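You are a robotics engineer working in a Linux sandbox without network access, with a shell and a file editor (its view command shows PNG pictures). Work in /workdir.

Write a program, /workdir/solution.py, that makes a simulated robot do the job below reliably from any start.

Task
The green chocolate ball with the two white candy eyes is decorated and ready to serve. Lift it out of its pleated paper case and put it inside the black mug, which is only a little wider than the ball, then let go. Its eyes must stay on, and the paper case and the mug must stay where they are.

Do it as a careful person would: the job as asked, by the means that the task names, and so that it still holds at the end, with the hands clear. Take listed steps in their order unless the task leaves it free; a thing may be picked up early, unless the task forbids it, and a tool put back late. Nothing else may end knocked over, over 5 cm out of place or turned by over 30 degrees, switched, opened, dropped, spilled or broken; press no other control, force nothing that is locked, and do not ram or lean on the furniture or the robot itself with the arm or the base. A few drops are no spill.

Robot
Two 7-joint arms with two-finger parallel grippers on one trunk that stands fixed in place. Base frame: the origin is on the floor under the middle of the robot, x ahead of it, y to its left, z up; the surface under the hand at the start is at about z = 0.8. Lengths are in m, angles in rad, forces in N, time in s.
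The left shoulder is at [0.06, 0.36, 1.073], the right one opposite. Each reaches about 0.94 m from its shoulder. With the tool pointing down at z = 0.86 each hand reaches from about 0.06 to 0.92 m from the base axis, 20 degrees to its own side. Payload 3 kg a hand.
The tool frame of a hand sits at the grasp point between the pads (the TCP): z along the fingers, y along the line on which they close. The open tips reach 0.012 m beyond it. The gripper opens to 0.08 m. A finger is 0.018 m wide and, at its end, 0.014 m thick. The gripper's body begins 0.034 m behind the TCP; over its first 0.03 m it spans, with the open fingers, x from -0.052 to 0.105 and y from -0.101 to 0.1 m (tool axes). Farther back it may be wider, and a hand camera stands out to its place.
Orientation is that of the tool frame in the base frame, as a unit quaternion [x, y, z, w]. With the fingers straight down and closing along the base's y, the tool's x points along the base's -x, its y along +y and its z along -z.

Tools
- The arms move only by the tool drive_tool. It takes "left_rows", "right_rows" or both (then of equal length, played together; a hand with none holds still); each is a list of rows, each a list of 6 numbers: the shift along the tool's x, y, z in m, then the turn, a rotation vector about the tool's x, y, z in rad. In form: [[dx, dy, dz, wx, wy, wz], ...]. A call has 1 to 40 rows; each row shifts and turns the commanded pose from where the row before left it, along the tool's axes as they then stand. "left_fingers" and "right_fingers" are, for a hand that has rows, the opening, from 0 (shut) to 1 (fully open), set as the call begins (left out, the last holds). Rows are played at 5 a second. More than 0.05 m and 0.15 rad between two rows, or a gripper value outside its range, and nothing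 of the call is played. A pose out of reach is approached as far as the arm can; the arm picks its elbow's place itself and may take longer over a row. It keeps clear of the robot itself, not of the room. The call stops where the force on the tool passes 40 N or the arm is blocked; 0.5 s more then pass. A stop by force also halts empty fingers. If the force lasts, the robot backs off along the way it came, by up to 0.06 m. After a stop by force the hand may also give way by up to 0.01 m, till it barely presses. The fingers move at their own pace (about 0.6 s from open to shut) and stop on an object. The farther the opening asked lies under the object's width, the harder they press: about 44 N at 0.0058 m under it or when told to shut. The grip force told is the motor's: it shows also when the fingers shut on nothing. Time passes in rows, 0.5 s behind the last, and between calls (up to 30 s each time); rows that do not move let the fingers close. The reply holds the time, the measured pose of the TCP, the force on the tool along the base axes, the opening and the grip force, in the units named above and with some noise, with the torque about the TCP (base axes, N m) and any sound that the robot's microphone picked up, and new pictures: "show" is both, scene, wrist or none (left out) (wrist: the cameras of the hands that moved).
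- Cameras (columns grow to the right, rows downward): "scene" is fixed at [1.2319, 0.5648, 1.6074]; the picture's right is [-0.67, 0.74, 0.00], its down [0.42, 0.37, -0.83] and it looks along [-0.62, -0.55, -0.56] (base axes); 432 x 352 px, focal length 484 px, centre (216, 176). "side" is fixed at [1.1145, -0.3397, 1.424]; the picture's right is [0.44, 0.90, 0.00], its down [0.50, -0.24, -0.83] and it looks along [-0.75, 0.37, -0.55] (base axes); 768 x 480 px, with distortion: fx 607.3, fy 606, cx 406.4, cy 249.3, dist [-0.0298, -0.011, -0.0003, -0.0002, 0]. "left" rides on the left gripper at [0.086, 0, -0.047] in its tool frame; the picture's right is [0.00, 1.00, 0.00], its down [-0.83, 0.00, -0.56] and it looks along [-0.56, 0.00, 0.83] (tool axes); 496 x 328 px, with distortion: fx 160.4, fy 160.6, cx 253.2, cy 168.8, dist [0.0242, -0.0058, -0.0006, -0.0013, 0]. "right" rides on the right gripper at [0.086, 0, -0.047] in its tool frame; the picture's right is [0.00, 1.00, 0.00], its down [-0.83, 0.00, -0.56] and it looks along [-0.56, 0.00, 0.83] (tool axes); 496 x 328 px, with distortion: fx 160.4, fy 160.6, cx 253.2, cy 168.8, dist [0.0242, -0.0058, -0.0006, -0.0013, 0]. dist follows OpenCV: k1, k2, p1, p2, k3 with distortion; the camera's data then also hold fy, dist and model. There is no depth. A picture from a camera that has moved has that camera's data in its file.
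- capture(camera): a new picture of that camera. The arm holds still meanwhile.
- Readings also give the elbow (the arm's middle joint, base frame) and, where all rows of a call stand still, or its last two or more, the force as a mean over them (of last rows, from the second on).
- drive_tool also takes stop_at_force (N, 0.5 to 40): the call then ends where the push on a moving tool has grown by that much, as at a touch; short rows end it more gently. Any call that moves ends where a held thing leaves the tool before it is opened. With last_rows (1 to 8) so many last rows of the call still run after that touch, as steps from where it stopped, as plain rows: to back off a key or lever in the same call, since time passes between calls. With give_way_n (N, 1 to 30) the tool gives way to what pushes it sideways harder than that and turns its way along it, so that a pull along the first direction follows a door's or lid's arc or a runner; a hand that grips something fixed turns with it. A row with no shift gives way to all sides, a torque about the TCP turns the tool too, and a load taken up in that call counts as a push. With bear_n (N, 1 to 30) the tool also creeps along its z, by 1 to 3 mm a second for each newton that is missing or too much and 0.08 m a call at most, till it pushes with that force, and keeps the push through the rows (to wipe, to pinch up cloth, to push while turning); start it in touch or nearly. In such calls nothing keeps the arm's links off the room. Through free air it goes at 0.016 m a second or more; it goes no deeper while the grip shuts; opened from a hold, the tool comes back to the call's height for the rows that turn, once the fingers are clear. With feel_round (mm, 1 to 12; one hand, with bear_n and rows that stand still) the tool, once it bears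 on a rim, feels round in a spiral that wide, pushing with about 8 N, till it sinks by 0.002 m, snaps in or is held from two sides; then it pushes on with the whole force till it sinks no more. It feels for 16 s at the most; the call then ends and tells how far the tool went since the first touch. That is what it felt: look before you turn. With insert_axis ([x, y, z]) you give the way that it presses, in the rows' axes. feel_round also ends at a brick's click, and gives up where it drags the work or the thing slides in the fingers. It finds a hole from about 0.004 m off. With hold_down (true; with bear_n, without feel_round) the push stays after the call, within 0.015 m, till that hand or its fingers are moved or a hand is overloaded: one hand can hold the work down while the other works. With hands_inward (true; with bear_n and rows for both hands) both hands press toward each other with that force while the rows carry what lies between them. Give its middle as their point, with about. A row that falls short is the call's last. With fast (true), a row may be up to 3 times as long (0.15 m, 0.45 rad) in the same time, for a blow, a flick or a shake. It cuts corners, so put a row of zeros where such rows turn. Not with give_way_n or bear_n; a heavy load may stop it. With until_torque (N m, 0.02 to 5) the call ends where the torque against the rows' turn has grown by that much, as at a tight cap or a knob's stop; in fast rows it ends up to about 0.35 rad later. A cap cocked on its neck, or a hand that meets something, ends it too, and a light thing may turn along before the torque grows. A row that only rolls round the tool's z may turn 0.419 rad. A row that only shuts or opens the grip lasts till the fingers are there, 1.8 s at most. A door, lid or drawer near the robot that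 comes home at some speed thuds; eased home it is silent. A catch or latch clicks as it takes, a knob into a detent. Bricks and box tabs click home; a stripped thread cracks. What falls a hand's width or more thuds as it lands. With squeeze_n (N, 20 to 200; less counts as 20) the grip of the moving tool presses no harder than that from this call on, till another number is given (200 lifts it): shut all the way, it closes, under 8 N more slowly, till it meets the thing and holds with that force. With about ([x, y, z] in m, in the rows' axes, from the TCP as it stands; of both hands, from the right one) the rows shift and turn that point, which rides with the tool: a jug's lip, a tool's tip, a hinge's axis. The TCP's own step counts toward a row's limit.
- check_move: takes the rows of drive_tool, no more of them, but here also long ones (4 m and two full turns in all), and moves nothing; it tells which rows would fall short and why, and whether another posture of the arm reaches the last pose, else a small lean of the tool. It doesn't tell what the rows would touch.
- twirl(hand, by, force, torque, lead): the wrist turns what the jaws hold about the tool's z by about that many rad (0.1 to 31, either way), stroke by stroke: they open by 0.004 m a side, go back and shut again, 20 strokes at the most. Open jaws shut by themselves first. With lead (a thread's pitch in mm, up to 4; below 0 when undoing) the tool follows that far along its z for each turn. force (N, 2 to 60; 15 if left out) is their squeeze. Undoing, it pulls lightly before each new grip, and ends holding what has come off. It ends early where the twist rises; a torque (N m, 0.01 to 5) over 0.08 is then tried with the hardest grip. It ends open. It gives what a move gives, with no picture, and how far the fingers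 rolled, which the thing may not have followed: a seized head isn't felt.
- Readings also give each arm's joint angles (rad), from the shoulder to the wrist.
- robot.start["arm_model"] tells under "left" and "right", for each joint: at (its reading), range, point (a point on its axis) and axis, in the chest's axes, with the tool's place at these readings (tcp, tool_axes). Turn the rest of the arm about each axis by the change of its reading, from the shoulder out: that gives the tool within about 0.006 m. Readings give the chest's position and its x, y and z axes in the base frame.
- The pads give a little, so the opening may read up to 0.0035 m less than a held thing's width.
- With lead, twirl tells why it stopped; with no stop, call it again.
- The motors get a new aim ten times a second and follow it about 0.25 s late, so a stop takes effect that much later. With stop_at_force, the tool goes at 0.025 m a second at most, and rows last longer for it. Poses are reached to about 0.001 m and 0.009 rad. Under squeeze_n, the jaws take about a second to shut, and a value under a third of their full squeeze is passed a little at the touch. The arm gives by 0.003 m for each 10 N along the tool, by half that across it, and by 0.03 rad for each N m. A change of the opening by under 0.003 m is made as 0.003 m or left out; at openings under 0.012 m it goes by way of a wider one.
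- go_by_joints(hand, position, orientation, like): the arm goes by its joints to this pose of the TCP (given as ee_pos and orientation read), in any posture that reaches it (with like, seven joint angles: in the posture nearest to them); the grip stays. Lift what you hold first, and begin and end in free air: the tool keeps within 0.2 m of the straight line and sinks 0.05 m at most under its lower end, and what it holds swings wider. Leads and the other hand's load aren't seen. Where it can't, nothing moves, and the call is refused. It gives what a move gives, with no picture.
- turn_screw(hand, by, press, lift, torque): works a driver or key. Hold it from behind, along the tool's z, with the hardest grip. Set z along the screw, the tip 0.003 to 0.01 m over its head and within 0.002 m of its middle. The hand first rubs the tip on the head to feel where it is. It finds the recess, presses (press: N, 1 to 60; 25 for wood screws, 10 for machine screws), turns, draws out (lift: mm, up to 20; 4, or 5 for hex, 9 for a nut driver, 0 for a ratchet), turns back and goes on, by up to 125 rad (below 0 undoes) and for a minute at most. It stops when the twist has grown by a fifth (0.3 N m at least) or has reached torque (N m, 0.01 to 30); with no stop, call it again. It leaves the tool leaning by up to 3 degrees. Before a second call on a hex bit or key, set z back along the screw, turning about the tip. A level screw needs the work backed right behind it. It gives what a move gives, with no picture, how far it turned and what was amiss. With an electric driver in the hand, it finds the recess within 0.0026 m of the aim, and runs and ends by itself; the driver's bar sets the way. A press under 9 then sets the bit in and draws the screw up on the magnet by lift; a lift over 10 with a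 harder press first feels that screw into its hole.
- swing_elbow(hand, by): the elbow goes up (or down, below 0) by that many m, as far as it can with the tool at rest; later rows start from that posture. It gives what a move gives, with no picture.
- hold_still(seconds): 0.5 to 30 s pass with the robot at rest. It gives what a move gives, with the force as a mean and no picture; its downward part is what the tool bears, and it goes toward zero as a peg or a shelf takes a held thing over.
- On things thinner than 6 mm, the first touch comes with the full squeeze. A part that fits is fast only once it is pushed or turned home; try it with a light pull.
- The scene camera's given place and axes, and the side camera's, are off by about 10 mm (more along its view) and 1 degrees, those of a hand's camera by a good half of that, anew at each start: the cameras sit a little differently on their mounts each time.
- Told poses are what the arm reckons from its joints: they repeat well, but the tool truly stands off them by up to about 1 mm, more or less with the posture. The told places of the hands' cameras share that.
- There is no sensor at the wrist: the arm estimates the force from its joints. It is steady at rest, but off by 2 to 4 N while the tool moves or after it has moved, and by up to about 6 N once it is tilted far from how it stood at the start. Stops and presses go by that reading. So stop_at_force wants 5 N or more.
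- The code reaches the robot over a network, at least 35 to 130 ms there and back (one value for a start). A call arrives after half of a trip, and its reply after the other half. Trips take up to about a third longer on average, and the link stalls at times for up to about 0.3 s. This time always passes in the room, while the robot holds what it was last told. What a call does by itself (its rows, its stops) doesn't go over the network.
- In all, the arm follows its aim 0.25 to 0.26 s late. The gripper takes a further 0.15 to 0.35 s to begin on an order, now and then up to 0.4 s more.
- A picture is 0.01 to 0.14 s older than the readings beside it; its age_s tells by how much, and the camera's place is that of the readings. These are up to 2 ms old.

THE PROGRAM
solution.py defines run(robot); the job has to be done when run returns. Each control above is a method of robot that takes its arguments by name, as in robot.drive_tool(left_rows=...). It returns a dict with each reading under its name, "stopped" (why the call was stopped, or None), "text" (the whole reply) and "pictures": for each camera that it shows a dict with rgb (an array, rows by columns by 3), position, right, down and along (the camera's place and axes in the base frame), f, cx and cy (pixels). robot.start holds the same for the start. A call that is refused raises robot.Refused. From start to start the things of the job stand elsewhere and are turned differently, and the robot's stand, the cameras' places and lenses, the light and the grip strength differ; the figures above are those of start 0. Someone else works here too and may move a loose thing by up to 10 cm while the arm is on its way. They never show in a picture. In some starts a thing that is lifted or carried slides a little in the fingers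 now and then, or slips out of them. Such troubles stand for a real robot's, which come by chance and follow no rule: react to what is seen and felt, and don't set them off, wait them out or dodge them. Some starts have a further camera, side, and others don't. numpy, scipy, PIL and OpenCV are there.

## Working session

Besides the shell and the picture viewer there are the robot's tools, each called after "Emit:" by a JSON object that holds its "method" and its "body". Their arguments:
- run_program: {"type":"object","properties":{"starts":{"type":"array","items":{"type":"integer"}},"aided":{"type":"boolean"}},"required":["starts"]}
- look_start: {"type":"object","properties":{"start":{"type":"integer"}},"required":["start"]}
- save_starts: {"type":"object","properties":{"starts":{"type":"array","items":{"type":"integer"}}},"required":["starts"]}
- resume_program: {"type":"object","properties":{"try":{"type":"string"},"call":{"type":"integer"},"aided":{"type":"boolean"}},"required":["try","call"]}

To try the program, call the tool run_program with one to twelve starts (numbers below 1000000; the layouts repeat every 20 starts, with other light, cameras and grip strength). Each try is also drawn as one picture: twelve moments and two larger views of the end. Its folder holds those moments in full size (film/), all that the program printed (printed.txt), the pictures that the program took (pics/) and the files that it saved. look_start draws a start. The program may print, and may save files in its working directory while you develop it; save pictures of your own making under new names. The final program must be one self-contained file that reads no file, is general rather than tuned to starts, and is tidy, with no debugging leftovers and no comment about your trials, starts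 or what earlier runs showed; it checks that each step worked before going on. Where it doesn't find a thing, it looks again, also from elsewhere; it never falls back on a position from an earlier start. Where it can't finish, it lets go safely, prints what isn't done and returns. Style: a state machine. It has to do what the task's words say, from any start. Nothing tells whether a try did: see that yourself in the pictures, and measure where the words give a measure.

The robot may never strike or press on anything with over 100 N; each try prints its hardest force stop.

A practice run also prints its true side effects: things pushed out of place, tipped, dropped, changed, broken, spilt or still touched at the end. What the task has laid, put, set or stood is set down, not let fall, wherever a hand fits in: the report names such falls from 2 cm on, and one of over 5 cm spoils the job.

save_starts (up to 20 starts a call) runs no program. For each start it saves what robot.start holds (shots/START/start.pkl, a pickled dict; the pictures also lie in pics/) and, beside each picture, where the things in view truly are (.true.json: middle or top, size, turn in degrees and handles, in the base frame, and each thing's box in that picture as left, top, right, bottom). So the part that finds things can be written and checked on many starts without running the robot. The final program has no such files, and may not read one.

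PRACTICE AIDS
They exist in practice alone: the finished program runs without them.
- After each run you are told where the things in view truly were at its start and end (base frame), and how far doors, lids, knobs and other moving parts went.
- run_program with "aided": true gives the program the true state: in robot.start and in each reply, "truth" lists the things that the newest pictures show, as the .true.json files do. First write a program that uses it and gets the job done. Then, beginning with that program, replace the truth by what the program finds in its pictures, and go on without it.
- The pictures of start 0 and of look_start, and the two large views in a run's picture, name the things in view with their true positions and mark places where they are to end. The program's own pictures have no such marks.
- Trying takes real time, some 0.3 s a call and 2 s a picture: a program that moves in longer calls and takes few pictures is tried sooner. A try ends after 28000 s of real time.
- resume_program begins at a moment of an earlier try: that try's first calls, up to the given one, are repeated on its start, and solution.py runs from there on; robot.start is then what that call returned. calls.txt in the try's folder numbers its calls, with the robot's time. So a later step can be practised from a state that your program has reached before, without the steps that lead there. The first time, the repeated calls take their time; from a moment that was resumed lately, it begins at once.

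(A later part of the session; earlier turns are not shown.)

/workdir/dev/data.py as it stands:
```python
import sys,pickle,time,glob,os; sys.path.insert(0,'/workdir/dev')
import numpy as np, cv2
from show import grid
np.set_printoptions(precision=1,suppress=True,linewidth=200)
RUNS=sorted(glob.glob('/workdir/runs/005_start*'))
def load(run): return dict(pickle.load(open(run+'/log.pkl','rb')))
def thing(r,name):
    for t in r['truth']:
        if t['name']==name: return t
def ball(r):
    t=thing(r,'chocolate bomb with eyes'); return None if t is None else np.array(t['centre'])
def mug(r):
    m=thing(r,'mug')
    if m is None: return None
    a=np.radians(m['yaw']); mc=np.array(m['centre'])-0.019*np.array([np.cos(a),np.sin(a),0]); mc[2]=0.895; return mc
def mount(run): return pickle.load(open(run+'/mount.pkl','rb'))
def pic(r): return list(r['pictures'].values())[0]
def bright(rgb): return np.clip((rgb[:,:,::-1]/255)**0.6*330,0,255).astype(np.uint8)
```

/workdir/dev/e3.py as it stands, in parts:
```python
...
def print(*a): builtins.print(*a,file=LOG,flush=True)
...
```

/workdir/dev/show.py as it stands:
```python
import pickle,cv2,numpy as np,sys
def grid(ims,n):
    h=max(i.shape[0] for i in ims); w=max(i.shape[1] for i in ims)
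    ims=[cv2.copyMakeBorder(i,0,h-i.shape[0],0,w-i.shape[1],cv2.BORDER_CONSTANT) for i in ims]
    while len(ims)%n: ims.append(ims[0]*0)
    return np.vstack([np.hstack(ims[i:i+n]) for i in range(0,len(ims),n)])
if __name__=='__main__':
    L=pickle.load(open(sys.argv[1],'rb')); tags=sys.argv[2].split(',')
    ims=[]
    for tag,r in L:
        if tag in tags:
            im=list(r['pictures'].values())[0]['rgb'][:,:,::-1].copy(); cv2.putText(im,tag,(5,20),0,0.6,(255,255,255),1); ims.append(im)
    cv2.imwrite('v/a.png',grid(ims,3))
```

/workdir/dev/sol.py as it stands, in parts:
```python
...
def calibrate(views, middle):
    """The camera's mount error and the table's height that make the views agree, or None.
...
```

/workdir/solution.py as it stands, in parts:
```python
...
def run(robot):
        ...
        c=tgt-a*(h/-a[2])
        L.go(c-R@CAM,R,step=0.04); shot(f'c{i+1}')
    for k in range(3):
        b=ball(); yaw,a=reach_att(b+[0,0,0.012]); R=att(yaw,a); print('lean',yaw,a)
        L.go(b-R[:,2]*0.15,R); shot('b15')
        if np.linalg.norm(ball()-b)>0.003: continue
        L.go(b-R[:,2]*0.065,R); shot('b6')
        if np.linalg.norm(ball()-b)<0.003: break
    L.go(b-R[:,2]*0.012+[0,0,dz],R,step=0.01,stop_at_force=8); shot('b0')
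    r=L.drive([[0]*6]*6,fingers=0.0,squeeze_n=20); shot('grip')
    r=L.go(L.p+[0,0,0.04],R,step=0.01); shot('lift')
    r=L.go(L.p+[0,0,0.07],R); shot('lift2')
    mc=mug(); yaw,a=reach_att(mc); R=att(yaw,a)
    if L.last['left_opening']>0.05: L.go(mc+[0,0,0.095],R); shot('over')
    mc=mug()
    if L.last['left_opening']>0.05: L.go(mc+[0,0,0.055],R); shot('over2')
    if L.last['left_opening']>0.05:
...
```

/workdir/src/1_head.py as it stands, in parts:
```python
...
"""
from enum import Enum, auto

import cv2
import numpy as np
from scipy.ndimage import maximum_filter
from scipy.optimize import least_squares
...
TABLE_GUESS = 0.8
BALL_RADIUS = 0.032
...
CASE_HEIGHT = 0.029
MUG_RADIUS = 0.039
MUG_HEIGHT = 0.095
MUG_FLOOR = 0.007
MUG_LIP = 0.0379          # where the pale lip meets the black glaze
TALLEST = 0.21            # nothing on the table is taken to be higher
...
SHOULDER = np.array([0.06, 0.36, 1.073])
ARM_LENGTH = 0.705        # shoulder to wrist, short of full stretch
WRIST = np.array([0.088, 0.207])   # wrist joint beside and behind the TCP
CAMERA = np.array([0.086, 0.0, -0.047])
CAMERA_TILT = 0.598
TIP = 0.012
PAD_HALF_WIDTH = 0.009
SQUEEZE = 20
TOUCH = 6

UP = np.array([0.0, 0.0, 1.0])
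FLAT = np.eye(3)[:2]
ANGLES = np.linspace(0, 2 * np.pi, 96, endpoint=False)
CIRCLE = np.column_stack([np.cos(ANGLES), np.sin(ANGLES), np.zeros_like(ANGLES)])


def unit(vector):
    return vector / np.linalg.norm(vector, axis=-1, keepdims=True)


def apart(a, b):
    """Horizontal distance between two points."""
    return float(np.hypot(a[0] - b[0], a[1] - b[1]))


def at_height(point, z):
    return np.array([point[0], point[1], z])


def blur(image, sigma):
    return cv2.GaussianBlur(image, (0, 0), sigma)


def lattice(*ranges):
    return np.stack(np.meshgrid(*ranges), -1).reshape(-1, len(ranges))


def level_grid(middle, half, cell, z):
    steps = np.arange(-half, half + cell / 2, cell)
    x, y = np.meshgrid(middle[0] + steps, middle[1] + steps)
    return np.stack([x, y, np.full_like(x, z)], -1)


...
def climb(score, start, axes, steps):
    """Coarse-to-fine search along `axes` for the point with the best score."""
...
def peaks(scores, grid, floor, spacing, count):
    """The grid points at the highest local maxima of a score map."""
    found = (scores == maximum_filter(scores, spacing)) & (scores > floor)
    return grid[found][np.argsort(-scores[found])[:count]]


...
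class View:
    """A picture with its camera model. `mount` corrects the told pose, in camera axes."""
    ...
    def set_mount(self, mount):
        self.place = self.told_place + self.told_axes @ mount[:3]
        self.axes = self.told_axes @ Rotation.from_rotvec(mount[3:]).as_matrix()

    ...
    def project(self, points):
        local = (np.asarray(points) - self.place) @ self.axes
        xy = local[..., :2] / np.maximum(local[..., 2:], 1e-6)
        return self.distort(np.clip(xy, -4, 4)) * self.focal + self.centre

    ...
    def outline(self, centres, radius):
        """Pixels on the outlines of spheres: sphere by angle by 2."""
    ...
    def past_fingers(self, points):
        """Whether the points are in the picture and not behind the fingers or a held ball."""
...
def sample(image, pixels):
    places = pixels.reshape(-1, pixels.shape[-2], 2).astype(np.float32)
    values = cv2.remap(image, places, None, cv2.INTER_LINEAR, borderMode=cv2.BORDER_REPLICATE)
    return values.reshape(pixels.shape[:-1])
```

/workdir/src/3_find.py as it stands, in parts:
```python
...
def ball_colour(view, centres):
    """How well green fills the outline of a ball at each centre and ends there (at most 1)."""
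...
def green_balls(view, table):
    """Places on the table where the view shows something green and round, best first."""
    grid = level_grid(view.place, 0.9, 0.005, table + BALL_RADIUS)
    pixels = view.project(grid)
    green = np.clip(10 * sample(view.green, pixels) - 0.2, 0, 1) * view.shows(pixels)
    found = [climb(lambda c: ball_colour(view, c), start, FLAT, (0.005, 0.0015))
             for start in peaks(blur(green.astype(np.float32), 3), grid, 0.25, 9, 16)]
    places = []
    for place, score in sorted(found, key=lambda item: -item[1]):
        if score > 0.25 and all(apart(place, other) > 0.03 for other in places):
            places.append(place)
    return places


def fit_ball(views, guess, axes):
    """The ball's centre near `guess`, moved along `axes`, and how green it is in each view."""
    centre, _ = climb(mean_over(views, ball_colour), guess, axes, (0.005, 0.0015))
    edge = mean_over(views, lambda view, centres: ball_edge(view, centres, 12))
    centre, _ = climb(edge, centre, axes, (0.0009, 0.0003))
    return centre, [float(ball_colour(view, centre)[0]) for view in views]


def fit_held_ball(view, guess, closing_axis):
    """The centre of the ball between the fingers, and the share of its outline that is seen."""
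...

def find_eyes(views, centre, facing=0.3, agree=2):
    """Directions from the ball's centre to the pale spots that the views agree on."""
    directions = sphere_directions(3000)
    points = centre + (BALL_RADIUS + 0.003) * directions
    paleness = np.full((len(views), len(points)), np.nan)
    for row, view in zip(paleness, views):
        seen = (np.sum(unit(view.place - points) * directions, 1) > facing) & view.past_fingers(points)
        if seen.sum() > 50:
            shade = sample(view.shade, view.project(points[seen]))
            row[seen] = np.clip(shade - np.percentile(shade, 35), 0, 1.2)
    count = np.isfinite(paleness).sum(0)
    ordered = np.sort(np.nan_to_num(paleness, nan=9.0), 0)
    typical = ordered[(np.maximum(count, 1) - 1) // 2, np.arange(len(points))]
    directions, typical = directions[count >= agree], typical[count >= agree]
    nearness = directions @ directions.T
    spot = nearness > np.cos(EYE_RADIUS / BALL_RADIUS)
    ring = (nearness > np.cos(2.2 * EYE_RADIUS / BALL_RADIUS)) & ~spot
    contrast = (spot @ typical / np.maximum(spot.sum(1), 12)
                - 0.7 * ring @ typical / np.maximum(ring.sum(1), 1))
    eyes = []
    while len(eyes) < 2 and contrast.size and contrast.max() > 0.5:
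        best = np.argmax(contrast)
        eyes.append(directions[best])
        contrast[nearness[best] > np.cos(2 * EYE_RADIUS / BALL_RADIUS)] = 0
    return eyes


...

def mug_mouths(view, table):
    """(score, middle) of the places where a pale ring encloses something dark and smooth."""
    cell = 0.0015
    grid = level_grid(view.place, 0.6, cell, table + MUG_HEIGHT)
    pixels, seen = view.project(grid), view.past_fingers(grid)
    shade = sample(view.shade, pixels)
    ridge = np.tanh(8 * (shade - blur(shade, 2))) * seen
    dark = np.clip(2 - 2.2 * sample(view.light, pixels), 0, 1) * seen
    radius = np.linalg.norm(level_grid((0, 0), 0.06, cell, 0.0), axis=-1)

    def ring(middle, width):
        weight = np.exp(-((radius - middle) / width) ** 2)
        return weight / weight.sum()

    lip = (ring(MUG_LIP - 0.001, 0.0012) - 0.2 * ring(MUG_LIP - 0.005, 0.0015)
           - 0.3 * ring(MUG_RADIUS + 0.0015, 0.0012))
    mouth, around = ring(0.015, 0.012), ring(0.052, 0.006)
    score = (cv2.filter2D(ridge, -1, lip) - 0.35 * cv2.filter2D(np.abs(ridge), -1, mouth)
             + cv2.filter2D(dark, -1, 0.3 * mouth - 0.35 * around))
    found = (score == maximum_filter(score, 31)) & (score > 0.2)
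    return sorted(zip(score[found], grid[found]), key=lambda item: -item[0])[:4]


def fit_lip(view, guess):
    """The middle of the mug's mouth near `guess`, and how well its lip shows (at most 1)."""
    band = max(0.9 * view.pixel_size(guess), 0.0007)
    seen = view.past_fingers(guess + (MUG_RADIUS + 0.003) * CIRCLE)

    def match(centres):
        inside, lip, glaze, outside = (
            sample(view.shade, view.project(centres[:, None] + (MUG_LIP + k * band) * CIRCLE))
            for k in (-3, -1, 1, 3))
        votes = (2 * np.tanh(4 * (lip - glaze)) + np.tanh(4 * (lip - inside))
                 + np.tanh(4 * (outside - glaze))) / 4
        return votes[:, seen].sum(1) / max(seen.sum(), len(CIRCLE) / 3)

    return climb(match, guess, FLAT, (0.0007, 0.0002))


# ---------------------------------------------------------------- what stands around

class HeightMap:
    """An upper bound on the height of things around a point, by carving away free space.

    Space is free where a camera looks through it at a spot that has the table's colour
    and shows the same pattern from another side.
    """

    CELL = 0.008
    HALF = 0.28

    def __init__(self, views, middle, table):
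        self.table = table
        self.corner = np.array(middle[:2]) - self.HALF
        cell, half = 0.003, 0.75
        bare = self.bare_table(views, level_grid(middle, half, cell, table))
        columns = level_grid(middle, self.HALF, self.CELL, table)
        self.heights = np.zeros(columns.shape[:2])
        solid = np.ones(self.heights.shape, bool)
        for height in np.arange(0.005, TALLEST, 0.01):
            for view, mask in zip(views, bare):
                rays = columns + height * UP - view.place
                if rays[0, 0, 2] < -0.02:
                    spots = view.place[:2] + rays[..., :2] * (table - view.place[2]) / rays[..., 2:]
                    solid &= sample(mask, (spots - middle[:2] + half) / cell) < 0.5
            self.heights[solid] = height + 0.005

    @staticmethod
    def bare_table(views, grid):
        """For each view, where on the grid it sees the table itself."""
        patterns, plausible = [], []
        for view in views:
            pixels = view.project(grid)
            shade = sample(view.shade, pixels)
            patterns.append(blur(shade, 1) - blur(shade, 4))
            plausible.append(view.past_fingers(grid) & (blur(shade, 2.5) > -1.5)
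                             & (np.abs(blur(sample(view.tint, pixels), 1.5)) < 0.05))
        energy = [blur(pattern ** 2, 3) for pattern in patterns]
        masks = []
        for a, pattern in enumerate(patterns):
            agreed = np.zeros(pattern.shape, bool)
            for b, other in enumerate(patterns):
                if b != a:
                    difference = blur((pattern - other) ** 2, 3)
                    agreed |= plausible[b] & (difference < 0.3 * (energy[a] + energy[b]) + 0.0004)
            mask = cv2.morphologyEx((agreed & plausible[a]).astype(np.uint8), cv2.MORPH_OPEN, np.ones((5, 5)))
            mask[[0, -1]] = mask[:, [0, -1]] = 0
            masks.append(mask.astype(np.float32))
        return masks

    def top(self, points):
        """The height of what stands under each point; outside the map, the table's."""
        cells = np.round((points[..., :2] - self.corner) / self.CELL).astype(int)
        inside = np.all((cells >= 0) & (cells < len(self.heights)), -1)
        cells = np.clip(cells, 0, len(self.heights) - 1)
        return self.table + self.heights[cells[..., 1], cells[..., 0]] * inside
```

```bash
cd /workdir; python - <<'E'
f=open('src/3_find.py').read()
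# mug: combined finder
f=f.replace('''    found = (score == maximum_filter(score, 31)) & (score > 0.2)
    return sorted(zip(score[found], grid[found]), key=lambda item: -item[0])[:4]
''','''    return peaks(score, grid, 0.15, 31, 5)
''')
f=f.replace('''def mug_mouths(view, table):
    """(score, middle) of the places where a pale ring encloses something dark and smooth."""''','''def mug_mouths(view, table):
    """(place, score) of where a pale ring encloses something dark and smooth."""''')
f=f.replace("for start in peaks(blur(green","for start, _ in peaks(blur(green")
f=f.replace('''    return climb(match, guess, FLAT, (0.0007, 0.0002))

''','''    return climb(match, guess, FLAT, (0.0007, 0.0002))


def mugs(view, table):
    """(middle of the mouth, score) of what may be the mug, best first."""
    found = []
    for start, mouth in mug_mouths(view, table):
        centre, lip = fit_lip(view, start)
        found.append((centre, mouth + lip))
    return sorted((item for item in found if item[1] > MUG_LIKELY), key=lambda item: -item[1])

''')
f=f.replace('''def find_eyes(''','''def is_green(view, centre):
    """Whether a good part of the picture is green where a ball at `centre` would show."""
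    pixels = np.concatenate([view.outline(centre, k * BALL_RADIUS) for k in (0.2, 0.4, 0.6, 0.8)])
    return np.percentile(sample(view.green, pixels), 75) > 0.075


def case_likeness(before, after, rim):
    """How alike two views show the near side of the paper case's rim (at most 1)."""
    near = CIRCLE[CIRCLE @ unit((before.place - rim) * (1, 1, 0)) > 0.3]
    band = np.array([rim + radius * near for radius in np.arange(0.034, 0.044, 0.001)])
    first, second = (sample(view.shade, view.project(band)).ravel() for view in (before, after))
    return np.corrcoef(first, second)[0, 1]


def find_eyes(''')
a=f.index('class HeightMap'); b=f.index('    @staticmethod\n    def bare_table'); c=f.index('    def top(self')
f=f[:a]+'''class HeightMap:
    """The heights of the things around a point, from several views of it.

    Space is free where a camera looks through it at bare table. Of what is left of a
    column, the highest level on whose colour the views agree is taken as its top.
    """

    CELL = 0.004
    HALF = 0.22

    def __init__(self, views, middle, table):
        self.columns = level_grid(middle, self.HALF, self.CELL, table)
        cell, half = 0.003, 0.7
        bare = self.bare_table(views, level_grid(middle, half, cell, table))
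        levels = np.arange(table, table + TALLEST, 0.005)
        solid = np.ones(self.columns.shape[:2], bool)
        discord = []
        for z in levels:
            points = self.columns + (z - table) * UP
            discord.append(np.where(solid, self.discord(views, points), np.inf))
            for view, mask in zip(views, bare):
                spots = view.place + (points - view.place) * (table - view.place[2]) / (z - view.place[2])
                solid &= sample(mask, (spots[..., :2] - middle[:2] + half) / cell) < 0.5
        agreed = np.array(discord) < np.min(discord, 0) + 0.02
        self.tops = median_filter(np.where(agreed, levels[:, None, None], table).max(0), 3)

    @staticmethod
    def discord(views, points):
        """How much the views differ on the colour of each point."""
        pixels = [view.project(points) for view in views]
        colours = [np.stack([sample(view.shade, at), 4 * sample(view.tint, at)])
                   for view, at in zip(views, pixels)]
        seen = [view.past_fingers(points) for view in views]
        total, count = np.zeros((2, *points.shape[:2]))
        for a, b in combinations(range(len(views)), 2):
            count += seen[a] & seen[b]
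            total += (seen[a] & seen[b]) * np.minimum(np.abs(colours[a] - colours[b]).sum(0), 0.6)
        return (blur(total, 1.2) + 0.15) / (blur(count, 1.2) + 0.5)

'''+f[b:c]+'''    def within(self, point, radius):
        return np.linalg.norm((self.columns - point)[..., :2], axis=-1) < radius

    def top(self, points):
        """The height of what stands under each point; outside the map, the table's."""
        corner = self.columns[0, 0]
        cells = np.round((points - corner)[..., :2] / self.CELL).astype(int)
        inside = np.all((cells >= 0) & (cells < len(self.tops)), -1)
        cells = np.clip(cells, 0, len(self.tops) - 1)
        return np.where(inside, self.tops[cells[..., 1], cells[..., 0]], corner[2])


'''
open('src/3_find.py','w').write(f)
h=open('src/1_head.py').read()
h=h.replace('''    """The grid points at the highest local maxima of a score map."""
    found = (scores == maximum_filter(scores, spacing)) & (scores > floor)
    return grid[found][np.argsort(-scores[found])[:count]]''','''    """(grid point, score) of the highest local maxima of a score map."""
    found = (scores == maximum_filter(scores, spacing)) & (scores > floor)
    return sorted(zip(grid[found], scores[found]), key=lambda item: -item[1])[:count]''')
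h=h.replace('from enum import Enum, auto\n','from collections import Counter\nfrom enum import Enum, auto\nfrom itertools import combinations\n').replace('import maximum_filter','import maximum_filter, median_filter')
h=h.replace('MUG_FLOOR = 0.007\n','MUG_FLOOR = 0.008\n')
h=h.replace('''CAMERA_TILT = 0.598
TIP = 0.012
PAD_HALF_WIDTH = 0.009
SQUEEZE = 20
TOUCH = 6
''','''TIP = 0.012
PAD_HALF_WIDTH = 0.009
SQUEEZE = 20
TOUCH = 6
TRAVEL_HEIGHT = 0.25      # of the TCP over the table
PARKED = np.array([0.35, 0.55, 1.2])

# Openings of the grip (m): narrower is empty, wider has paper between pad and ball.
EMPTY_GRIP = 0.05
BARE_GRIP = 0.0635

# Scores of a mug in a picture.
MUG_LIKELY = 0.45
MUG_SURE = 0.58
''')
h=h.replace('''FLAT = np.eye(3)[:2]
''','''FLAT = np.eye(3)[:2]
POINTING_DOWN = np.diag([-1.0, 1.0, -1.0])
''')
open('src/1_head.py','w').write(h)
E
cat > src/4_hand.py <<'E'
# ---------------------------------------------------------------- the hands

# A pose is [x, y, z, yaw, lean toward x, lean toward y]: with the last three at zero the
# fingers point down, and the camera looks ahead from behind them.

def tool_axes(poses):
    yaw, lean_x, lean_y = np.moveaxis(poses[..., 3:], -1, 0)
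    zero = np.zeros_like(yaw)
    swing = Rotation.from_rotvec(np.stack([lean_y, -lean_x, zero], -1))
    twist = Rotation.from_rotvec(np.stack([zero, zero, yaw], -1))
    return (swing * twist).as_matrix() @ POINTING_DOWN


def shifted(pose, shift):
    return np.r_[pose[:3] + shift, pose[3:]]


def raised(pose, z):
    return shifted(pose, max(z - pose[2], 0) * UP)


def drawn_back(pose, distance):
    return shifted(pose, -distance * tool_axes(pose)[:, 2])


class BallLost(Exception):
    """The ball has left the fingers before they were opened."""


class Hand:
    """One arm with its gripper and its camera."""

    def __init__(self, robot, side):
        self.robot, self.side = robot, side
        self.mirror = 1 if side == "left" else -1
        self.shoulder = SHOULDER * (1, self.mirror, 1)
        self.mount = np.zeros(6)
        self.calibrated = False
        self.holding = False
        self.read(robot.start)

    def read(self, reply):
        place = np.array(reply[f"{self.side}_ee_pos"])
        self.axes = Rotation.from_quat(reply[f"{self.side}_orientation"]).as_matrix()
        fingers = self.axes[:, 2]
        lean = fingers[:2] / np.sinc(np.arccos(min(-fingers[2], 1)) / np.pi)
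        twist = self.axes.T @ tool_axes(np.r_[place, 0, lean])
        middle = self.bearing(place) - self.mirror * np.pi / 4      # of the wrist's range
        yaw = middle + (np.arctan2(twist[1, 0], twist[0, 0]) - middle + np.pi) % (2 * np.pi) - np.pi
        self.pose = np.r_[place, yaw, lean]
        self.opening = reply[f"{self.side}_opening"]
        self.stopped = reply.get("stopped")

    def bearing(self, point):
        return np.arctan2(point[1] - self.shoulder[1], point[0] - self.shoulder[0])

    def overreach(self, poses):
        """How far the wrist would lie beyond the arm's length."""
        fingers = tool_axes(poses)[..., 2]
        flange = poses[..., :3] - WRIST[1] * fingers - self.shoulder
        along = np.sum(flange * fingers, -1)
        across = np.linalg.norm(np.cross(flange, fingers), axis=-1)
        return np.hypot(across - WRIST[0], along) - ARM_LENGTH

    def in_reach(self, pose):
        """The pose, drawn in where it is too far out and kept off the trunk."""
        outward = unit((pose[:3] - self.shoulder) * (1, 1, 0))
        pose = shifted(pose, -max(self.overreach(pose), 0) * outward)
        return shifted(pose, (max(0.27 - pose[0], 0), 0, 0))

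    def facing(self, point, offset):
        """The most upright pose in reach that has `point` at `offset` in the tool's frame."""
        yaw = self.bearing(point)
        poses = np.array([[*point, yaw, lean * np.cos(yaw), lean * np.sin(yaw)]
                          for lean in np.arange(0, 0.5, 0.02)])
        poses[:, :3] -= tool_axes(poses) @ offset
        return poses[np.argmin(np.maximum(self.overreach(poses), 0))]

    def viewpoint(self, point, outward, across, height, yaw, lean_out, lean_across):
        """A pose with the camera placed from `point`, in the axes of the arm that reaches there."""
        bearing = self.bearing(point)
        frame = Rotation.from_rotvec(bearing * UP).as_matrix() * (1, self.mirror, 1)
        lean = frame @ (lean_out, lean_across, 0)
        pose = np.r_[point + frame @ (outward, across, height), bearing + self.mirror * yaw, lean[:2]]
        return self.in_reach(shifted(pose, -tool_axes(pose) @ CAMERA))

    def drive(self, rows, fingers=None, **options):
        options[f"{self.side}_rows"] = rows
        if fingers is not None:
            options[f"{self.side}_fingers"] = fingers
        self.read(self.robot.drive_tool(**options))
        if self.holding and (self.opening < EMPTY_GRIP or "left the tool" in (self.stopped or "")):
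            raise BallLost

    def move(self, *goals, step=0.04, **options):
        """Go through the poses in straight lines, and tell whether the last one was reached."""
        step = min(step, 0.02) if self.holding else step
        poses = [self.pose]
        for goal in goals:
            change = goal - poses[-1]
            turn = abs(change[3]) + np.linalg.norm(change[4:])
            count = int(max(np.linalg.norm(change[:3]) / step, turn / 0.13)) + 1
            poses.extend(np.linspace(poses[-1], goal, count + 1)[1:])
        axes = tool_axes(np.array(poses))
        rows = [np.r_[(poses[i + 1] - poses[i])[:3] @ axes[i],
                      Rotation.from_matrix(axes[i].T @ axes[i + 1]).as_rotvec()].tolist()
                for i in range(len(poses) - 1)]
        for first in range(0, len(rows), 40):
            self.drive(rows[first:first + 40], **options)
            if self.stopped:
                return False
        return np.linalg.norm((self.pose - goals[-1])[:3]) < 0.005

    def travel(self, goal, z):
        """Go to a pose by a way that is at least at height `z`."""
        above = [self.in_reach(raised(pose, z)) for pose in (self.pose, goal) if pose[2] < z - 0.003]
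        return self.move(*above, goal)

    def grip(self):
        self.drive([[0] * 6] * 7, 0.0, squeeze_n=SQUEEZE)

    def open(self, opening=1.0):
        self.holding = False
        self.drive([[0] * 6] * 5, opening)

    def look(self):
        picture = self.robot.capture(camera=self.side)["pictures"][self.side]
        return View(picture, self.mount, self.holding)


# ---------------------------------------------------------------- choosing the grip

FINGER_POINTS = lattice((-0.012, 0, 0.012), (-0.06, -0.052, -0.044, 0.044, 0.052, 0.06), (TIP, -0.02))
BODY_POINTS = lattice(np.linspace(-0.057, 0.11, 12), np.linspace(-0.106, 0.106, 15), (-0.034, -0.09))


def plan_grip(hand, ball, eyes, lowest, heights, shunned):
    """The grip at the ball's equator that keeps best clear of the eyes and of what stands around.

    No corner of a pad goes under the height `lowest`; poses like those `shunned` are avoided.
    """
    turn, ahead, aside = lattice(np.arange(-3.0, 1.55, 0.15), np.arange(-0.6, 0.61, 0.06),
                                 np.arange(-0.3, 0.31, 0.1)).T
    yaw = hand.bearing(ball) + hand.mirror * turn
    poses = np.column_stack([np.tile(ball, (len(yaw), 1)), yaw,
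                             ahead * np.cos(yaw) - aside * np.sin(yaw),
                             ahead * np.sin(yaw) + aside * np.cos(yaw)])
    axes = tool_axes(poses)
    corner = np.abs(axes[:, 2, :2]) @ (PAD_HALF_WIDTH, BALL_RADIUS)
    rise = np.maximum((lowest - ball[2] + corner) / -axes[:, 2, 2], -0.003)
    poses[:, :3] -= (TIP + rise)[:, None] * axes[..., 2]

    def overlap(points):
        placed = poses[:, None, :3] + points @ axes.transpose(0, 2, 1)
        return np.clip(heights.top(placed) + 0.008 - placed[..., 2], 0, 0.02).mean(1)

    cost = (1000 * overlap(FINGER_POINTS) + 2000 * overlap(BODY_POINTS) + 250 * np.maximum(rise, 0)
            + 1.5 * np.hypot(ahead, aside) + 0.25 * np.abs(turn))
    for eye in eyes:
        cost += 5 * np.clip((np.abs(axes[..., 1] @ eye) - 0.6) / 0.2, 0, 1)
    for pose in shunned:
        cost += 5 * (np.linalg.norm(poses[:, 3:] - pose[3:], axis=1) < 0.35)
    cost[hand.overreach(poses) > 0] = np.inf
    return poses[np.argmin(cost)] if np.isfinite(cost).any() else None


E
cat src/1_head.py src/2_calib.py src/3_find.py src/4_hand.py > dev/sol.py
cat > dev/t13.py <<'E'
from data import *
from sol import *
np.set_printoptions(precision=2)
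class R: pass
ims=[]
for run in RUNS:
    L=load(run); m=mount(run); b=ball(L['b6']); R.start=L['c4']; h=Hand(R,'left')
    assert np.allclose(tool_axes(h.pose),h.axes,atol=1e-3)
    views=[View(pic(L[k]),m) for k in('c0','c1','c2','c3','c4')]
    t0=time.time(); H=HeightMap(views,b,0.8); H.tops[H.within(b,0.04)]=0.8; t1=time.time()
    p=plan_grip(h,b,find_eyes(views,b),0.8325,H,[]); t2=time.time()
    o=[]
    for k in['c0','c1','over','up','up2']:
        t=mug(L[k])
        if t is None: continue
        M=mugs(View(pic(L[k]),m,k=='over'),0.8); o.append(f"{k} {max([s for c,s in M if apart(c,t)<0.01],default=0):.2f}/{max([s for c,s in M if apart(c,t)>0.01],default=0):.2f}")
    print(run[-2:],f'{h.pose[3]:.1f}',(p[:3]-b)*1e3,p[3]-h.bearing(b),p[4:],*o)
    im=cv2.resize(cv2.applyColorMap(((H.tops-0.8)/0.21*255).astype(np.uint8),cv2.COLORMAP_JET),None,fx=3,fy=3,interpolation=0)
    for q in p[:3]+np.r_[FINGER_POINTS,BODY_POINTS[::2]]@tool_axes(p).T: cv2.circle(im,tuple(((q-H.columns[0,0])[:2]/0.004*3+1).astype(int).tolist()),1,(255,255,255),-1)
    ims.append(im)
print(t1-t0,t2-t1)
cv2.imwrite('v/a.png',grid(ims,4))
E
python dev/t13.py
```

```text
21 -2.8 [-1.46  0.36 12.49] 0.14999999999999813 [ 0.12 -0.03] c0 0.76/0.47 c1 1.00/0.00 over 1.01/0.00 up 0.00/0.00 up2 0.00/0.00
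22 -2.8 [-2.18  0.89 12.92] -1.7763568394002505e-15 [ 0.17 -0.07] c0 0.75/0.00 c1 1.05/0.00 over 0.76/0.00 up 0.00/0.00 up2 0.69/0.00
23 -2.8 [-1.11 -0.96 14.63] -0.45000000000000157 [0.08 0.07] c0 0.88/0.00 c1 1.05/0.00 over 0.96/0.00 up 0.91/0.00 up2 1.14/0.00
24 -2.8 [-3.33 -0.4  16.03] -1.7763568394002505e-15 [0.2  0.02] c0 0.58/0.46 c1 0.87/0.00 over 1.15/0.00 up 0.00/0.00 up2 0.65/0.00
25 -2.8 [-3.16  1.66 17.62] 1.4999999999999973 [ 0.18 -0.09] c0 0.69/0.00 c1 1.20/0.00 over 0.95/0.00 up 1.12/0.00 up2 1.13/0.46
27 -2.8 [-0.66  0.29 12.02] -1.7763568394002505e-15 [ 0.05 -0.02] c0 1.16/0.48 c1 0.00/0.46 over 1.33/0.49 up 1.26/0.53 up2 1.17/0.00
28 -2.8 [ 0.23 -0.69 12.02] -0.7500000000000013 [-0.02  0.06] c0 0.99/0.00 c1 0.98/0.00 over 0.86/0.00 up 1.02/0.00 up2 0.98/0.00
30 -2.8 [-0.66  0.29 12.02] -1.7763568394002505e-15 [ 0.05 -0.02] c0 0.72/0.53 c1 0.95/0.00 over 0.95/0.00 up 1.03/0.00 up2 1.11/0.00
31 -2.8 [-0.68  0.23 12.02] -1.7763568394002505e-15 [ 0.06 -0.02] c0 0.74/0.60 c1 0.00/0.00 over 1.11/0.00 up 1.28/0.00 up2 1.26/0.00
32 -2.8 [-1.46  0.36 12.49] 0.14999999999999813 [ 0.12 -0.03] c0 0.61/0.00 c1 0.00/0.00 over 0.81/0.00 up 0.00/0.45 up2 0.98/0.00
33 -2.8 [-1.39  0.57 12.49] -1.7763568394002505e-15 [ 0.11 -0.05] c0 0.72/0.55 c1 1.06/0.00 over 0.00/0.00 up 1.23/0.00 up2 1.39/0.00
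34 -2.8 [-2.74  3.46 18.59] 0.5999999999999979 [ 0.14 -0.18] c0 0.65/0.00 c1 0.95/0.00 over 1.06/0.00 up 0.92/0.49 up2 1.20/0.00
0.4236583709716797 0.08301401138305664
```

View /workdir/v/a.png

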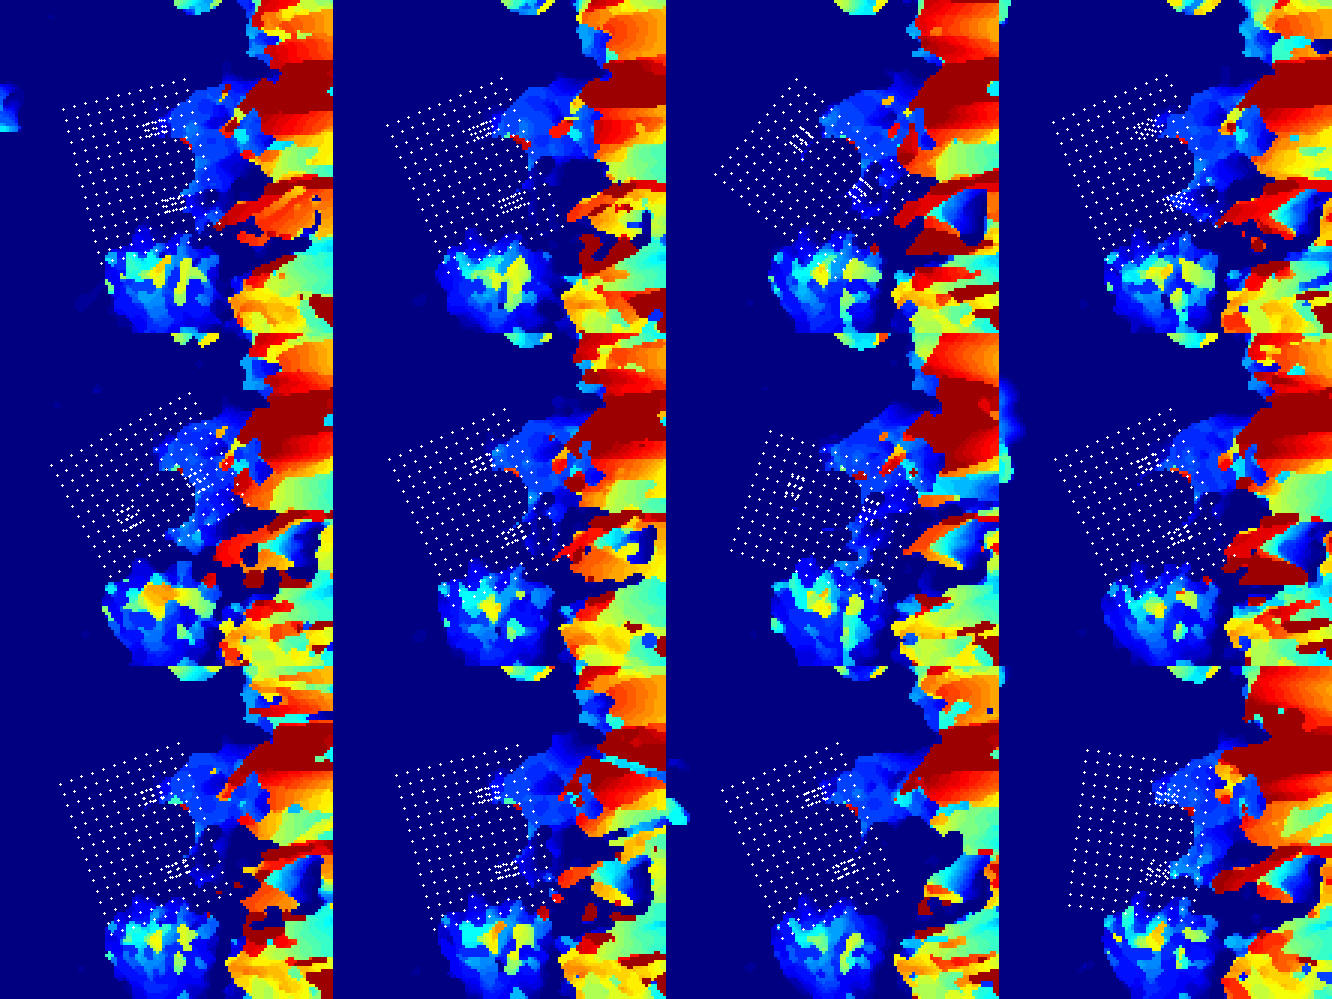

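```bash
cd /workdir; python - <<'E'
f=open('src/4_hand.py').read()
f=f.replace("0.008 - placed[..., 2], 0, 0.02).mean(1)","0.008 - placed[..., 2], 0, 0.012).mean(1)").replace("+ 250 * np.maximum(rise, 0)","+ 500 * np.maximum(rise, 0)").replace("2000 * overlap(BODY","3000 * overlap(BODY")
open('src/4_hand.py','w').write(f)
E
cat > src/5_job.py <<'E'
# ---------------------------------------------------------------- the job

# Where to look over the table from: hand, x, y and yaw, in the order of use.
LOOKOUTS = [("left", 0.42, 0.0, 0.0), ("left", 0.5, 0.1, -1.3), ("left", 0.68, 0.05, -3.0),
            ("left", 0.45, 0.25, 0.4), ("right", 0.45, -0.3, 0.0), ("right", 0.65, -0.25, 2.8)]

# Views round the ball: outward, across, height, yaw, lean outward, lean across.
INSPECTION = [(-0.12, -0.22, 0.36, 1.2, 0.0, 0.0), (-0.28, 0.0, 0.32, 0.3, 0.0, -0.35),
              (-0.1, 0.22, 0.33, -1.2, 0.0, 0.0), (0.0, 0.02, 0.3, -2.3, 0.25, 0.3),
              (0.1, -0.03, 0.28, -3.1, 0.5, 0.0)]

HIGH_HOVER = 0.13     # back from the grip, along the fingers
LOW_HOVER = 0.053


class State(Enum):
    SEARCH = auto()
    INSPECT = auto()
    FIND_MUG = auto()
    APPROACH = auto()
    GRIP = auto()
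    LIFT = auto()
    CARRY = auto()
    LOWER = auto()
    RELEASE = auto()
    CHECK = auto()
    RECOVER = auto()
    GIVE_UP = auto()
    DONE = auto()


# How often each state may run, and what is amiss when it is needed more often than that.
LIMITS = {
    State.SEARCH: (16, "the ball with the eyes was not found"),
    State.INSPECT: (16, "the ball with the eyes was not found"),
    State.FIND_MUG: (20, "the mug was not found"),
    State.APPROACH: (12, "the ball could not be gripped"),
    State.CARRY: (14, "the ball could not be lowered into the mug"),
}


class Job:
    """The state machine. Each state is the method of its name and returns the next state."""

    def __init__(self, robot):
        self.hands = {side: Hand(robot, side) for side in ("left", "right")}
        self.hand = None
        self.table = TABLE_GUESS
        self.ball_lookouts, self.mug_lookouts = cycle(LOOKOUTS), cycle(LOOKOUTS)
        self.ball_leads, self.mug_leads, self.ruled_out = [], [], []
        self.ball, self.eyes, self.heights = None, [], None
        self.home, self.first_views = None, []      # the ball's first place, and that scene
        self.mug, self.after_mug = None, State.APPROACH
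        self.grip_pose, self.shunned, self.spare = None, [], 0.0035
        self.hover_view, self.held_at = None, None
        self.problem = None

    def run(self):
        state, visits = State.SEARCH, Counter()
        while state is not State.DONE:
            visits[state] += 1
            if state in LIMITS and visits[state] > LIMITS[state][0]:
                state = self.fail(LIMITS[state][1])
            try:
                state = getattr(self, state.name.lower())()
            except BallLost:
                self.hand.holding = False
                state = State.GIVE_UP if self.problem else State.RECOVER
            except self.hands["left"].robot.Refused as refusal:
                state = State.DONE if self.problem else self.fail(f"a move was refused ({refusal})")
        print(f"Not done: {self.problem}." if self.problem else "The ball is in the mug.")

    # ------------------------------------------------------------ helpers

    def fail(self, problem):
        self.problem = problem
        return State.GIVE_UP

    def travel(self, pose):
        return self.hand.travel(pose, self.table + TRAVEL_HEIGHT)

    def use(self, side):
        """Work with this hand from now on, with the other one out of its way."""
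        if self.hand is not self.hands[side]:
            other = self.hands["right" if side == "left" else "left"]
            other.travel(np.r_[PARKED * (1, other.mirror, 1), 0, 0, 0], self.table + TRAVEL_HEIGHT)
            self.hand = self.hands[side]

    def side_for(self, point):
        """The hand in use, unless the point is out of its easy reach and nearer to the other."""
        return min(self.hands.values(),
                   key=lambda hand: (max(apart(hand.shoulder, point), 0.85), hand is not self.hand)).side

    def look_out(self, side, x, y, yaw):
        if not (self.hand and self.hand.holding):
            self.use(side)
        self.travel(self.hand.in_reach(np.array([x, y, self.table + 0.37, yaw, 0, 0])))
        view = self.hand.look()
        self.mug_leads = [place for place, _ in mugs(view, self.table)[:2]]
        return view

    def mug_pose(self, mug, height, ahead):
        """The pose with the camera that high over the mug, and the mug that far ahead of it."""
        return self.hand.facing(mug, CAMERA + (-ahead, 0, height))

    def sight_mug(self, view, expected):
        """Whether the mug shows near `expected`. If so, it is measured; if not, leads are noted."""
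        found = mugs(view, self.table)
        if found and found[0][1] > MUG_SURE and apart(found[0][0], expected) < 0.025:
            self.mug = found[0][0]
            return True
        self.mug_leads = [place for place, _ in found[:1] if apart(place, expected) >= 0.025] + self.mug_leads
        return False

    def seek_mug(self, then):
        self.after_mug = then
        return State.FIND_MUG

    def is_new(self, place):
        """Whether the place was seen at first without a green thing on it, or is the ball's own."""
        shown = [ball_colour(view, place)[0] for view in self.first_views if view.past_fingers(place)]
        return apart(place, self.home) < 0.025 or (len(shown) > 0 and min(shown) < 0.15)

    def ball_leads_in(self, view):
        """The green, round things in a view that may be the ball, the likeliest first."""
        places = [place for place in green_balls(view, self.table)
                  if sum(apart(place, other) < 0.04 for other in self.ruled_out) < 2
                  and min(apart(place, hand.shoulder) for hand in self.hands.values()) < 0.92
                  and (self.home is None or self.is_new(place))]
        return sorted(places, key=lambda place: 1.5 * apart(place, view.place) - ball_colour(view, place)[0])

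    def put_back(self):
        """Set the ball down where it was gripped, and draw the open hand back."""
        hover = drawn_back(self.grip_pose, LOW_HOVER)
        self.hand.travel(hover, self.carry_height())
        self.hand.move(self.grip_pose, step=0.01, stop_at_force=TOUCH)
        self.hand.open()
        self.hand.move(hover)

    def carry_height(self):
        """The TCP's height at which the ball clears the mug and what stands on the way to it."""
        way = np.linspace(self.ball, self.mug, 40)[:, None] + 0.045 * CIRCLE[::8]
        tallest = np.percentile(self.heights.top(way), 97)
        return max(tallest, self.mug[2]) + 0.08

    # ------------------------------------------------------------ states

    def search(self):
        """Look over the table from the next lookout."""
        self.ball_leads = self.ball_leads_in(self.look_out(*next(self.ball_lookouts)))[:2]
        return State.INSPECT if self.ball_leads else State.SEARCH

    def inspect(self):
        """View a lead from all round: calibrate, tell the ball by its eyes, map its surroundings."""
        aim = at_height(self.ball_leads.pop(0), self.table)
        self.use(self.side_for(aim))
        hand, views = self.hand, []
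        for placing in INSPECTION:
            self.travel(hand.viewpoint(aim, *placing))
            views.append(hand.look())
        if not hand.calibrated:
            result = calibrate(views, aim)
            if result is None:
                return State.SEARCH
            (hand.mount, self.table), hand.calibrated = result, True
            for view in views:
                view.set_mount(hand.mount)

        near = [place for view in views[2:] for place in green_balls(view, self.table)
                if apart(place, aim) < 0.15]
        while near:
            centre, colours = fit_ball(views, near[0], np.eye(3))
            near = [place for place in near[1:] if apart(place, centre) > 0.02]
            eyes = find_eyes(views, centre)
            if self.home is None:
                ours = len(eyes) == 2
            else:
                ours = len(eyes) == 2 or self.is_new(centre)
            if ours and sorted(colours)[1] > 0.3:
                return self.adopt(centre, eyes, views)
        self.ruled_out.append(aim)
        self.ball_leads = [place for place in self.ball_leads if apart(place, aim) > 0.1]
        return State.INSPECT if self.ball_leads else State.SEARCH

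    def adopt(self, centre, eyes, views):
        """Take what the views of an inspection show as the scene to grip the ball in."""
        self.ball, self.eyes, self.ruled_out = centre, eyes, []
        self.heights = HeightMap(views, centre, self.table)
        self.heights.tops[self.heights.within(centre, 0.045)] = self.table
        if self.home is None:
            self.home, self.first_views = centre, views
        return State.APPROACH if self.mug is not None else self.seek_mug(State.APPROACH)

    def find_mug(self):
        """Confirm a lead from straight above it; without one, look out for more."""
        if not self.mug_leads:
            self.look_out(*next(self.mug_lookouts))
            return State.FIND_MUG
        lead = self.mug_leads.pop(0)
        self.travel(self.mug_pose(lead, 0.21, 0.04))
        if not self.sight_mug(self.hand.look(), lead):
            return State.FIND_MUG
        self.mug_leads = []
        return self.after_mug

    def approach(self):
        """Come down over the ball with open fingers, making sure that it has not been moved."""
        self.use(self.side_for(self.ball))
        hand = self.hand
        if not hand.calibrated:
            self.ball_leads = [self.ball]
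            return State.INSPECT
        self.heights.tops[self.heights.within(self.mug, MUG_RADIUS + 0.006)] = self.mug[2]
        lowest = self.table + CASE_HEIGHT + self.spare
        self.grip_pose = plan_grip(hand, self.ball, self.eyes, lowest, self.heights, self.shunned)
        if self.grip_pose is None:
            return self.fail("the ball lies out of reach")
        if hand.opening < 0.078:
            hand.open()
        self.travel(hand.in_reach(raised(drawn_back(self.grip_pose, HIGH_HOVER), self.table + TRAVEL_HEIGHT)))
        for distance in (HIGH_HOVER, LOW_HOVER):
            guard = {"stop_at_force": TOUCH} if distance == LOW_HOVER else {}
            if not hand.move(drawn_back(self.grip_pose, distance), **guard):
                self.shunned.append(self.grip_pose)
                return State.APPROACH
            self.hover_view = hand.look()
            seen, (colour,) = fit_ball([self.hover_view], self.ball, FLAT)
            if colour < 0.25 or apart(seen, self.ball) > 0.007:
                self.ball_leads = (self.ball_leads_in(self.hover_view) + [self.ball])[:1]
                return State.INSPECT
        return State.GRIP

    def grip(self):
        """Close gently on the ball, above the rim of its case."""
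        hand = self.hand
        if hand.move(self.grip_pose, step=0.01, stop_at_force=TOUCH):
            hand.grip()
            if EMPTY_GRIP < hand.opening <= BARE_GRIP:
                hand.holding = True
                return State.LIFT
            hand.open()
            self.spare += 0.002
        else:
            self.shunned.append(self.grip_pose)
        hand.move(drawn_back(self.grip_pose, HIGH_HOVER))
        self.ball_leads = [self.ball]
        return State.INSPECT

    def lift(self):
        """Draw the ball out, and see that it came and that its case did not."""
        hand = self.hand
        hand.move(drawn_back(self.grip_pose, LOW_HOVER), step=0.008)
        view = hand.look()
        in_case = apart(self.ball, self.home) < 0.01
        rim = at_height(self.ball, self.table + CASE_HEIGHT)
        if in_case and case_likeness(self.hover_view, view, rim) < 0.45:
            self.put_back()
            self.spare += 0.002
            self.ball_leads = [self.ball]
            return State.INSPECT
        hand.move(drawn_back(self.grip_pose, HIGH_HOVER))
        return State.CARRY

    def carry(self):
        """Bring the ball beside the mug's mouth, and measure both in one picture."""
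        hand = self.hand
        hand.travel(self.mug_pose(self.mug, 0.14, 0.03), self.carry_height())
        view = hand.look()
        if not self.sight_mug(view, self.mug):
            return self.seek_mug(State.CARRY)
        centre, seen = fit_held_ball(view, hand.pose[:3] + TIP * hand.axes[:, 2], hand.axes[:, 1])
        self.held_at = (centre - hand.pose[:3]) @ hand.axes if seen > 0.4 else TIP * UP
        return State.LOWER

    def lower(self):
        """Lower the ball into the mouth until the fingertips are just over the rim."""
        hand = self.hand
        pose = hand.facing(self.mug, (self.held_at[0], 0, self.held_at[2]))
        axes = tool_axes(pose)
        pose[2] = self.mug[2] + 0.001 - TIP * axes[2, 2] + PAD_HALF_WIDTH * abs(axes[2, 0])
        over = shifted(pose, (0.03 + max(self.held_at[2], TIP)) * UP)
        hand.move(raised(over, hand.pose[2] - 0.02), over)
        centre, lip = fit_lip(hand.look(), self.mug)
        if lip > 0.22 and apart(centre, self.mug) < 0.003:
            hand.move(pose, step=0.01, stop_at_force=TOUCH)
            if hand.pose[2] < pose[2] + 0.004:
                return State.RELEASE
            hand.move(over)
        return State.CARRY

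    def release(self):
        """Let go, without dragging the fingers over the rim."""
        if self.hand.stopped:
            self.hand.move(shifted(self.hand.pose, 0.0015 * UP))
        self.hand.open(0.95)
        return State.CHECK

    def check(self):
        """Look into the mug from above."""
        self.hand.travel(self.mug_pose(self.mug, 0.21, 0.0), self.table + TRAVEL_HEIGHT)
        view = self.hand.look()
        if not self.sight_mug(view, self.mug):
            return self.seek_mug(State.CHECK)
        if is_green(view, at_height(self.mug, self.table + MUG_FLOOR + BALL_RADIUS)):
            return State.DONE
        self.ball_lookouts, self.shunned = cycle(LOOKOUTS), []
        self.ball_leads = self.ball_leads_in(view)[:1]
        return State.INSPECT if self.ball_leads else State.SEARCH

    def recover(self):
        """The ball has slipped out: rise and open, then see first whether it fell into the mug."""
        self.hand.move(self.hand.in_reach(raised(self.hand.pose, self.table + TRAVEL_HEIGHT)))
        self.hand.open()
        return State.CHECK

    def give_up(self):
        """Set a held ball down where it came from, and leave the hand open and clear."""
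        if self.hand.holding:
            self.put_back()
        self.hand.move(self.hand.in_reach(raised(self.hand.pose, self.table + TRAVEL_HEIGHT)))
        self.hand.open()
        return State.DONE


def run(robot):
    Job(robot).run()
E
sed -i 's/from itertools import combinations/from itertools import combinations, cycle/' src/1_head.py
cat > dev/harness.py <<'E'


# ======== development harness
import pickle as _pk, time as _time
np.set_printoptions(precision=1, suppress=True, linewidth=220)
_LOG=open('log.txt','w'); _K={}; _REC=[]; _J=[None]; _S=['']
def _log(*a): print(*a,file=_LOG,flush=True)
def _tb():
    t=_K.get('chocolate bomb with eyes'); return np.full(3,np.nan) if t is None else np.array(t['centre'])
def _tm():
    m=_K.get('mug')
    if m is None: return np.full(3,np.nan)
    a=np.radians(m['yaw']); c=np.array(m['centre'])-0.019*np.array([np.cos(a),np.sin(a),0]); c[2]=0.895; return c
class _Robot:
    def __init__(s,r): s.r=r; s.start=r.start; s.Refused=r.Refused; s.last=r.start; s.note(r.start)
    def note(s,x):
        for t in x.get('truth') or []: _K[t['name']]=t
    def drive_tool(s,**k):
        x=s.r.drive_tool(**k); s.last=x
        if x['stopped'] or x.get('heard'): _log('   STOP',x['stopped'],x.get('heard'),x['clock'])
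        return x
    def capture(s,**k):
        x=s.r.capture(**k); s.note(x); _REC.append((_S[0],{**{a:b for a,b in s.last.items() if a not in('pictures','truth')},**x})); return x
def _spy(name,fmt):
    f=globals()[name]
    def g(*a,**k):
        r=f(*a,**k); t=fmt(r,*a)
        if t: _log('   ',name,t)
        return r
    globals()[name]=g
_spy('calibrate',lambda r,*a: 'None' if r is None else f'{r[0]*1e3} table {r[1]:.4f}')
_spy('fit_ball',lambda r,*a: f'{r[0]*1e3} err {(r[0]-_tb())*1e3} col {np.array(r[1])*100}')
_spy('find_eyes',lambda r,*a: f'{len(r)} {np.array(r).ravel()*34}')
_spy('mugs',lambda r,*a: ' '.join(f'{s:.2f}@{c[:2]*1e3}e{(c-_tm())[:2]*1e3}' for c,s in r) or '-')
_spy('plan_grip',lambda r,h,b,*a: 'None' if r is None else f'{h.side} off {(r[:3]-b)*1e3} turn {r[3]-h.bearing(b):.2f} lean {r[4]:.2f} {r[5]:.2f}')
_spy('case_likeness',lambda r,*a: f'{r:.2f}')
_spy('is_green',lambda r,*a: f'{r}')
_spy('fit_held_ball',lambda r,v,g,*a: f'{r[1]:.2f} off {(r[0]-g)*1e3} err {(r[0]-_tb())*1e3}')
_spy('fit_lip',lambda r,v,g: f'{r[1]:.2f} moved {(r[0]-g)[:2]*1e3} err {(r[0]-_tm())[:2]*1e3}' if _S[0]=='LOWER' else '')
def _wrap(st):
    f=getattr(Job,st.name.lower())
    def g(self):
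        _S[0]=st.name; h=self.hand
        _log(st.name, f't={_J[0].last["clock"]:.0f}', '' if h is None else f'{h.side} {h.pose[:3]*1e3} open {h.opening}', f'tips/ball {(h.pose[:3]+TIP*h.axes[:,2]-_tb())*1e3}' if st.name=='LIFT' else f'tips/mug {(h.pose[:3]+TIP*h.axes[:,2]-_tm())*1e3}' if st.name=='RELEASE' else '', f'carry {self.carry_height():.3f}' if st.name=='CARRY' else '')
        return f(self)
    setattr(Job,st.name.lower(),g)
for _st in State:
    if _st is not State.DONE: _wrap(_st)
_move=Hand.move
def _mv(self,*g,**k):
    r=_move(self,*g,**k)
    if not r: _log('   SHORT',g[-1][:3]*1e3,(self.pose-g[-1])*1e3)
    return r
Hand.move=_mv
def run(robot):
    _J[0]=_Robot(robot); job=Job(_J[0])
    try: job.run()
    finally:
        _log('END',job.problem,_J[0].last['clock']); _pk.dump((_REC,{s:h.mount for s,h in job.hands.items()},job.table),open('log.pkl','wb'))
E
cat > build.sh <<'E'
#!/bin/bash
cd /workdir
cat src/1_head.py src/2_calib.py src/3_find.py src/4_hand.py src/5_job.py > dev/sol.py
cat dev/sol.py "$@" > solution.py
python -c "import ast;ast.parse(open('solution.py').read())"; wc -l solution.py
E
chmod +x build.sh; ./build.sh dev/harness.py
```

```text
1048 solution.py
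```

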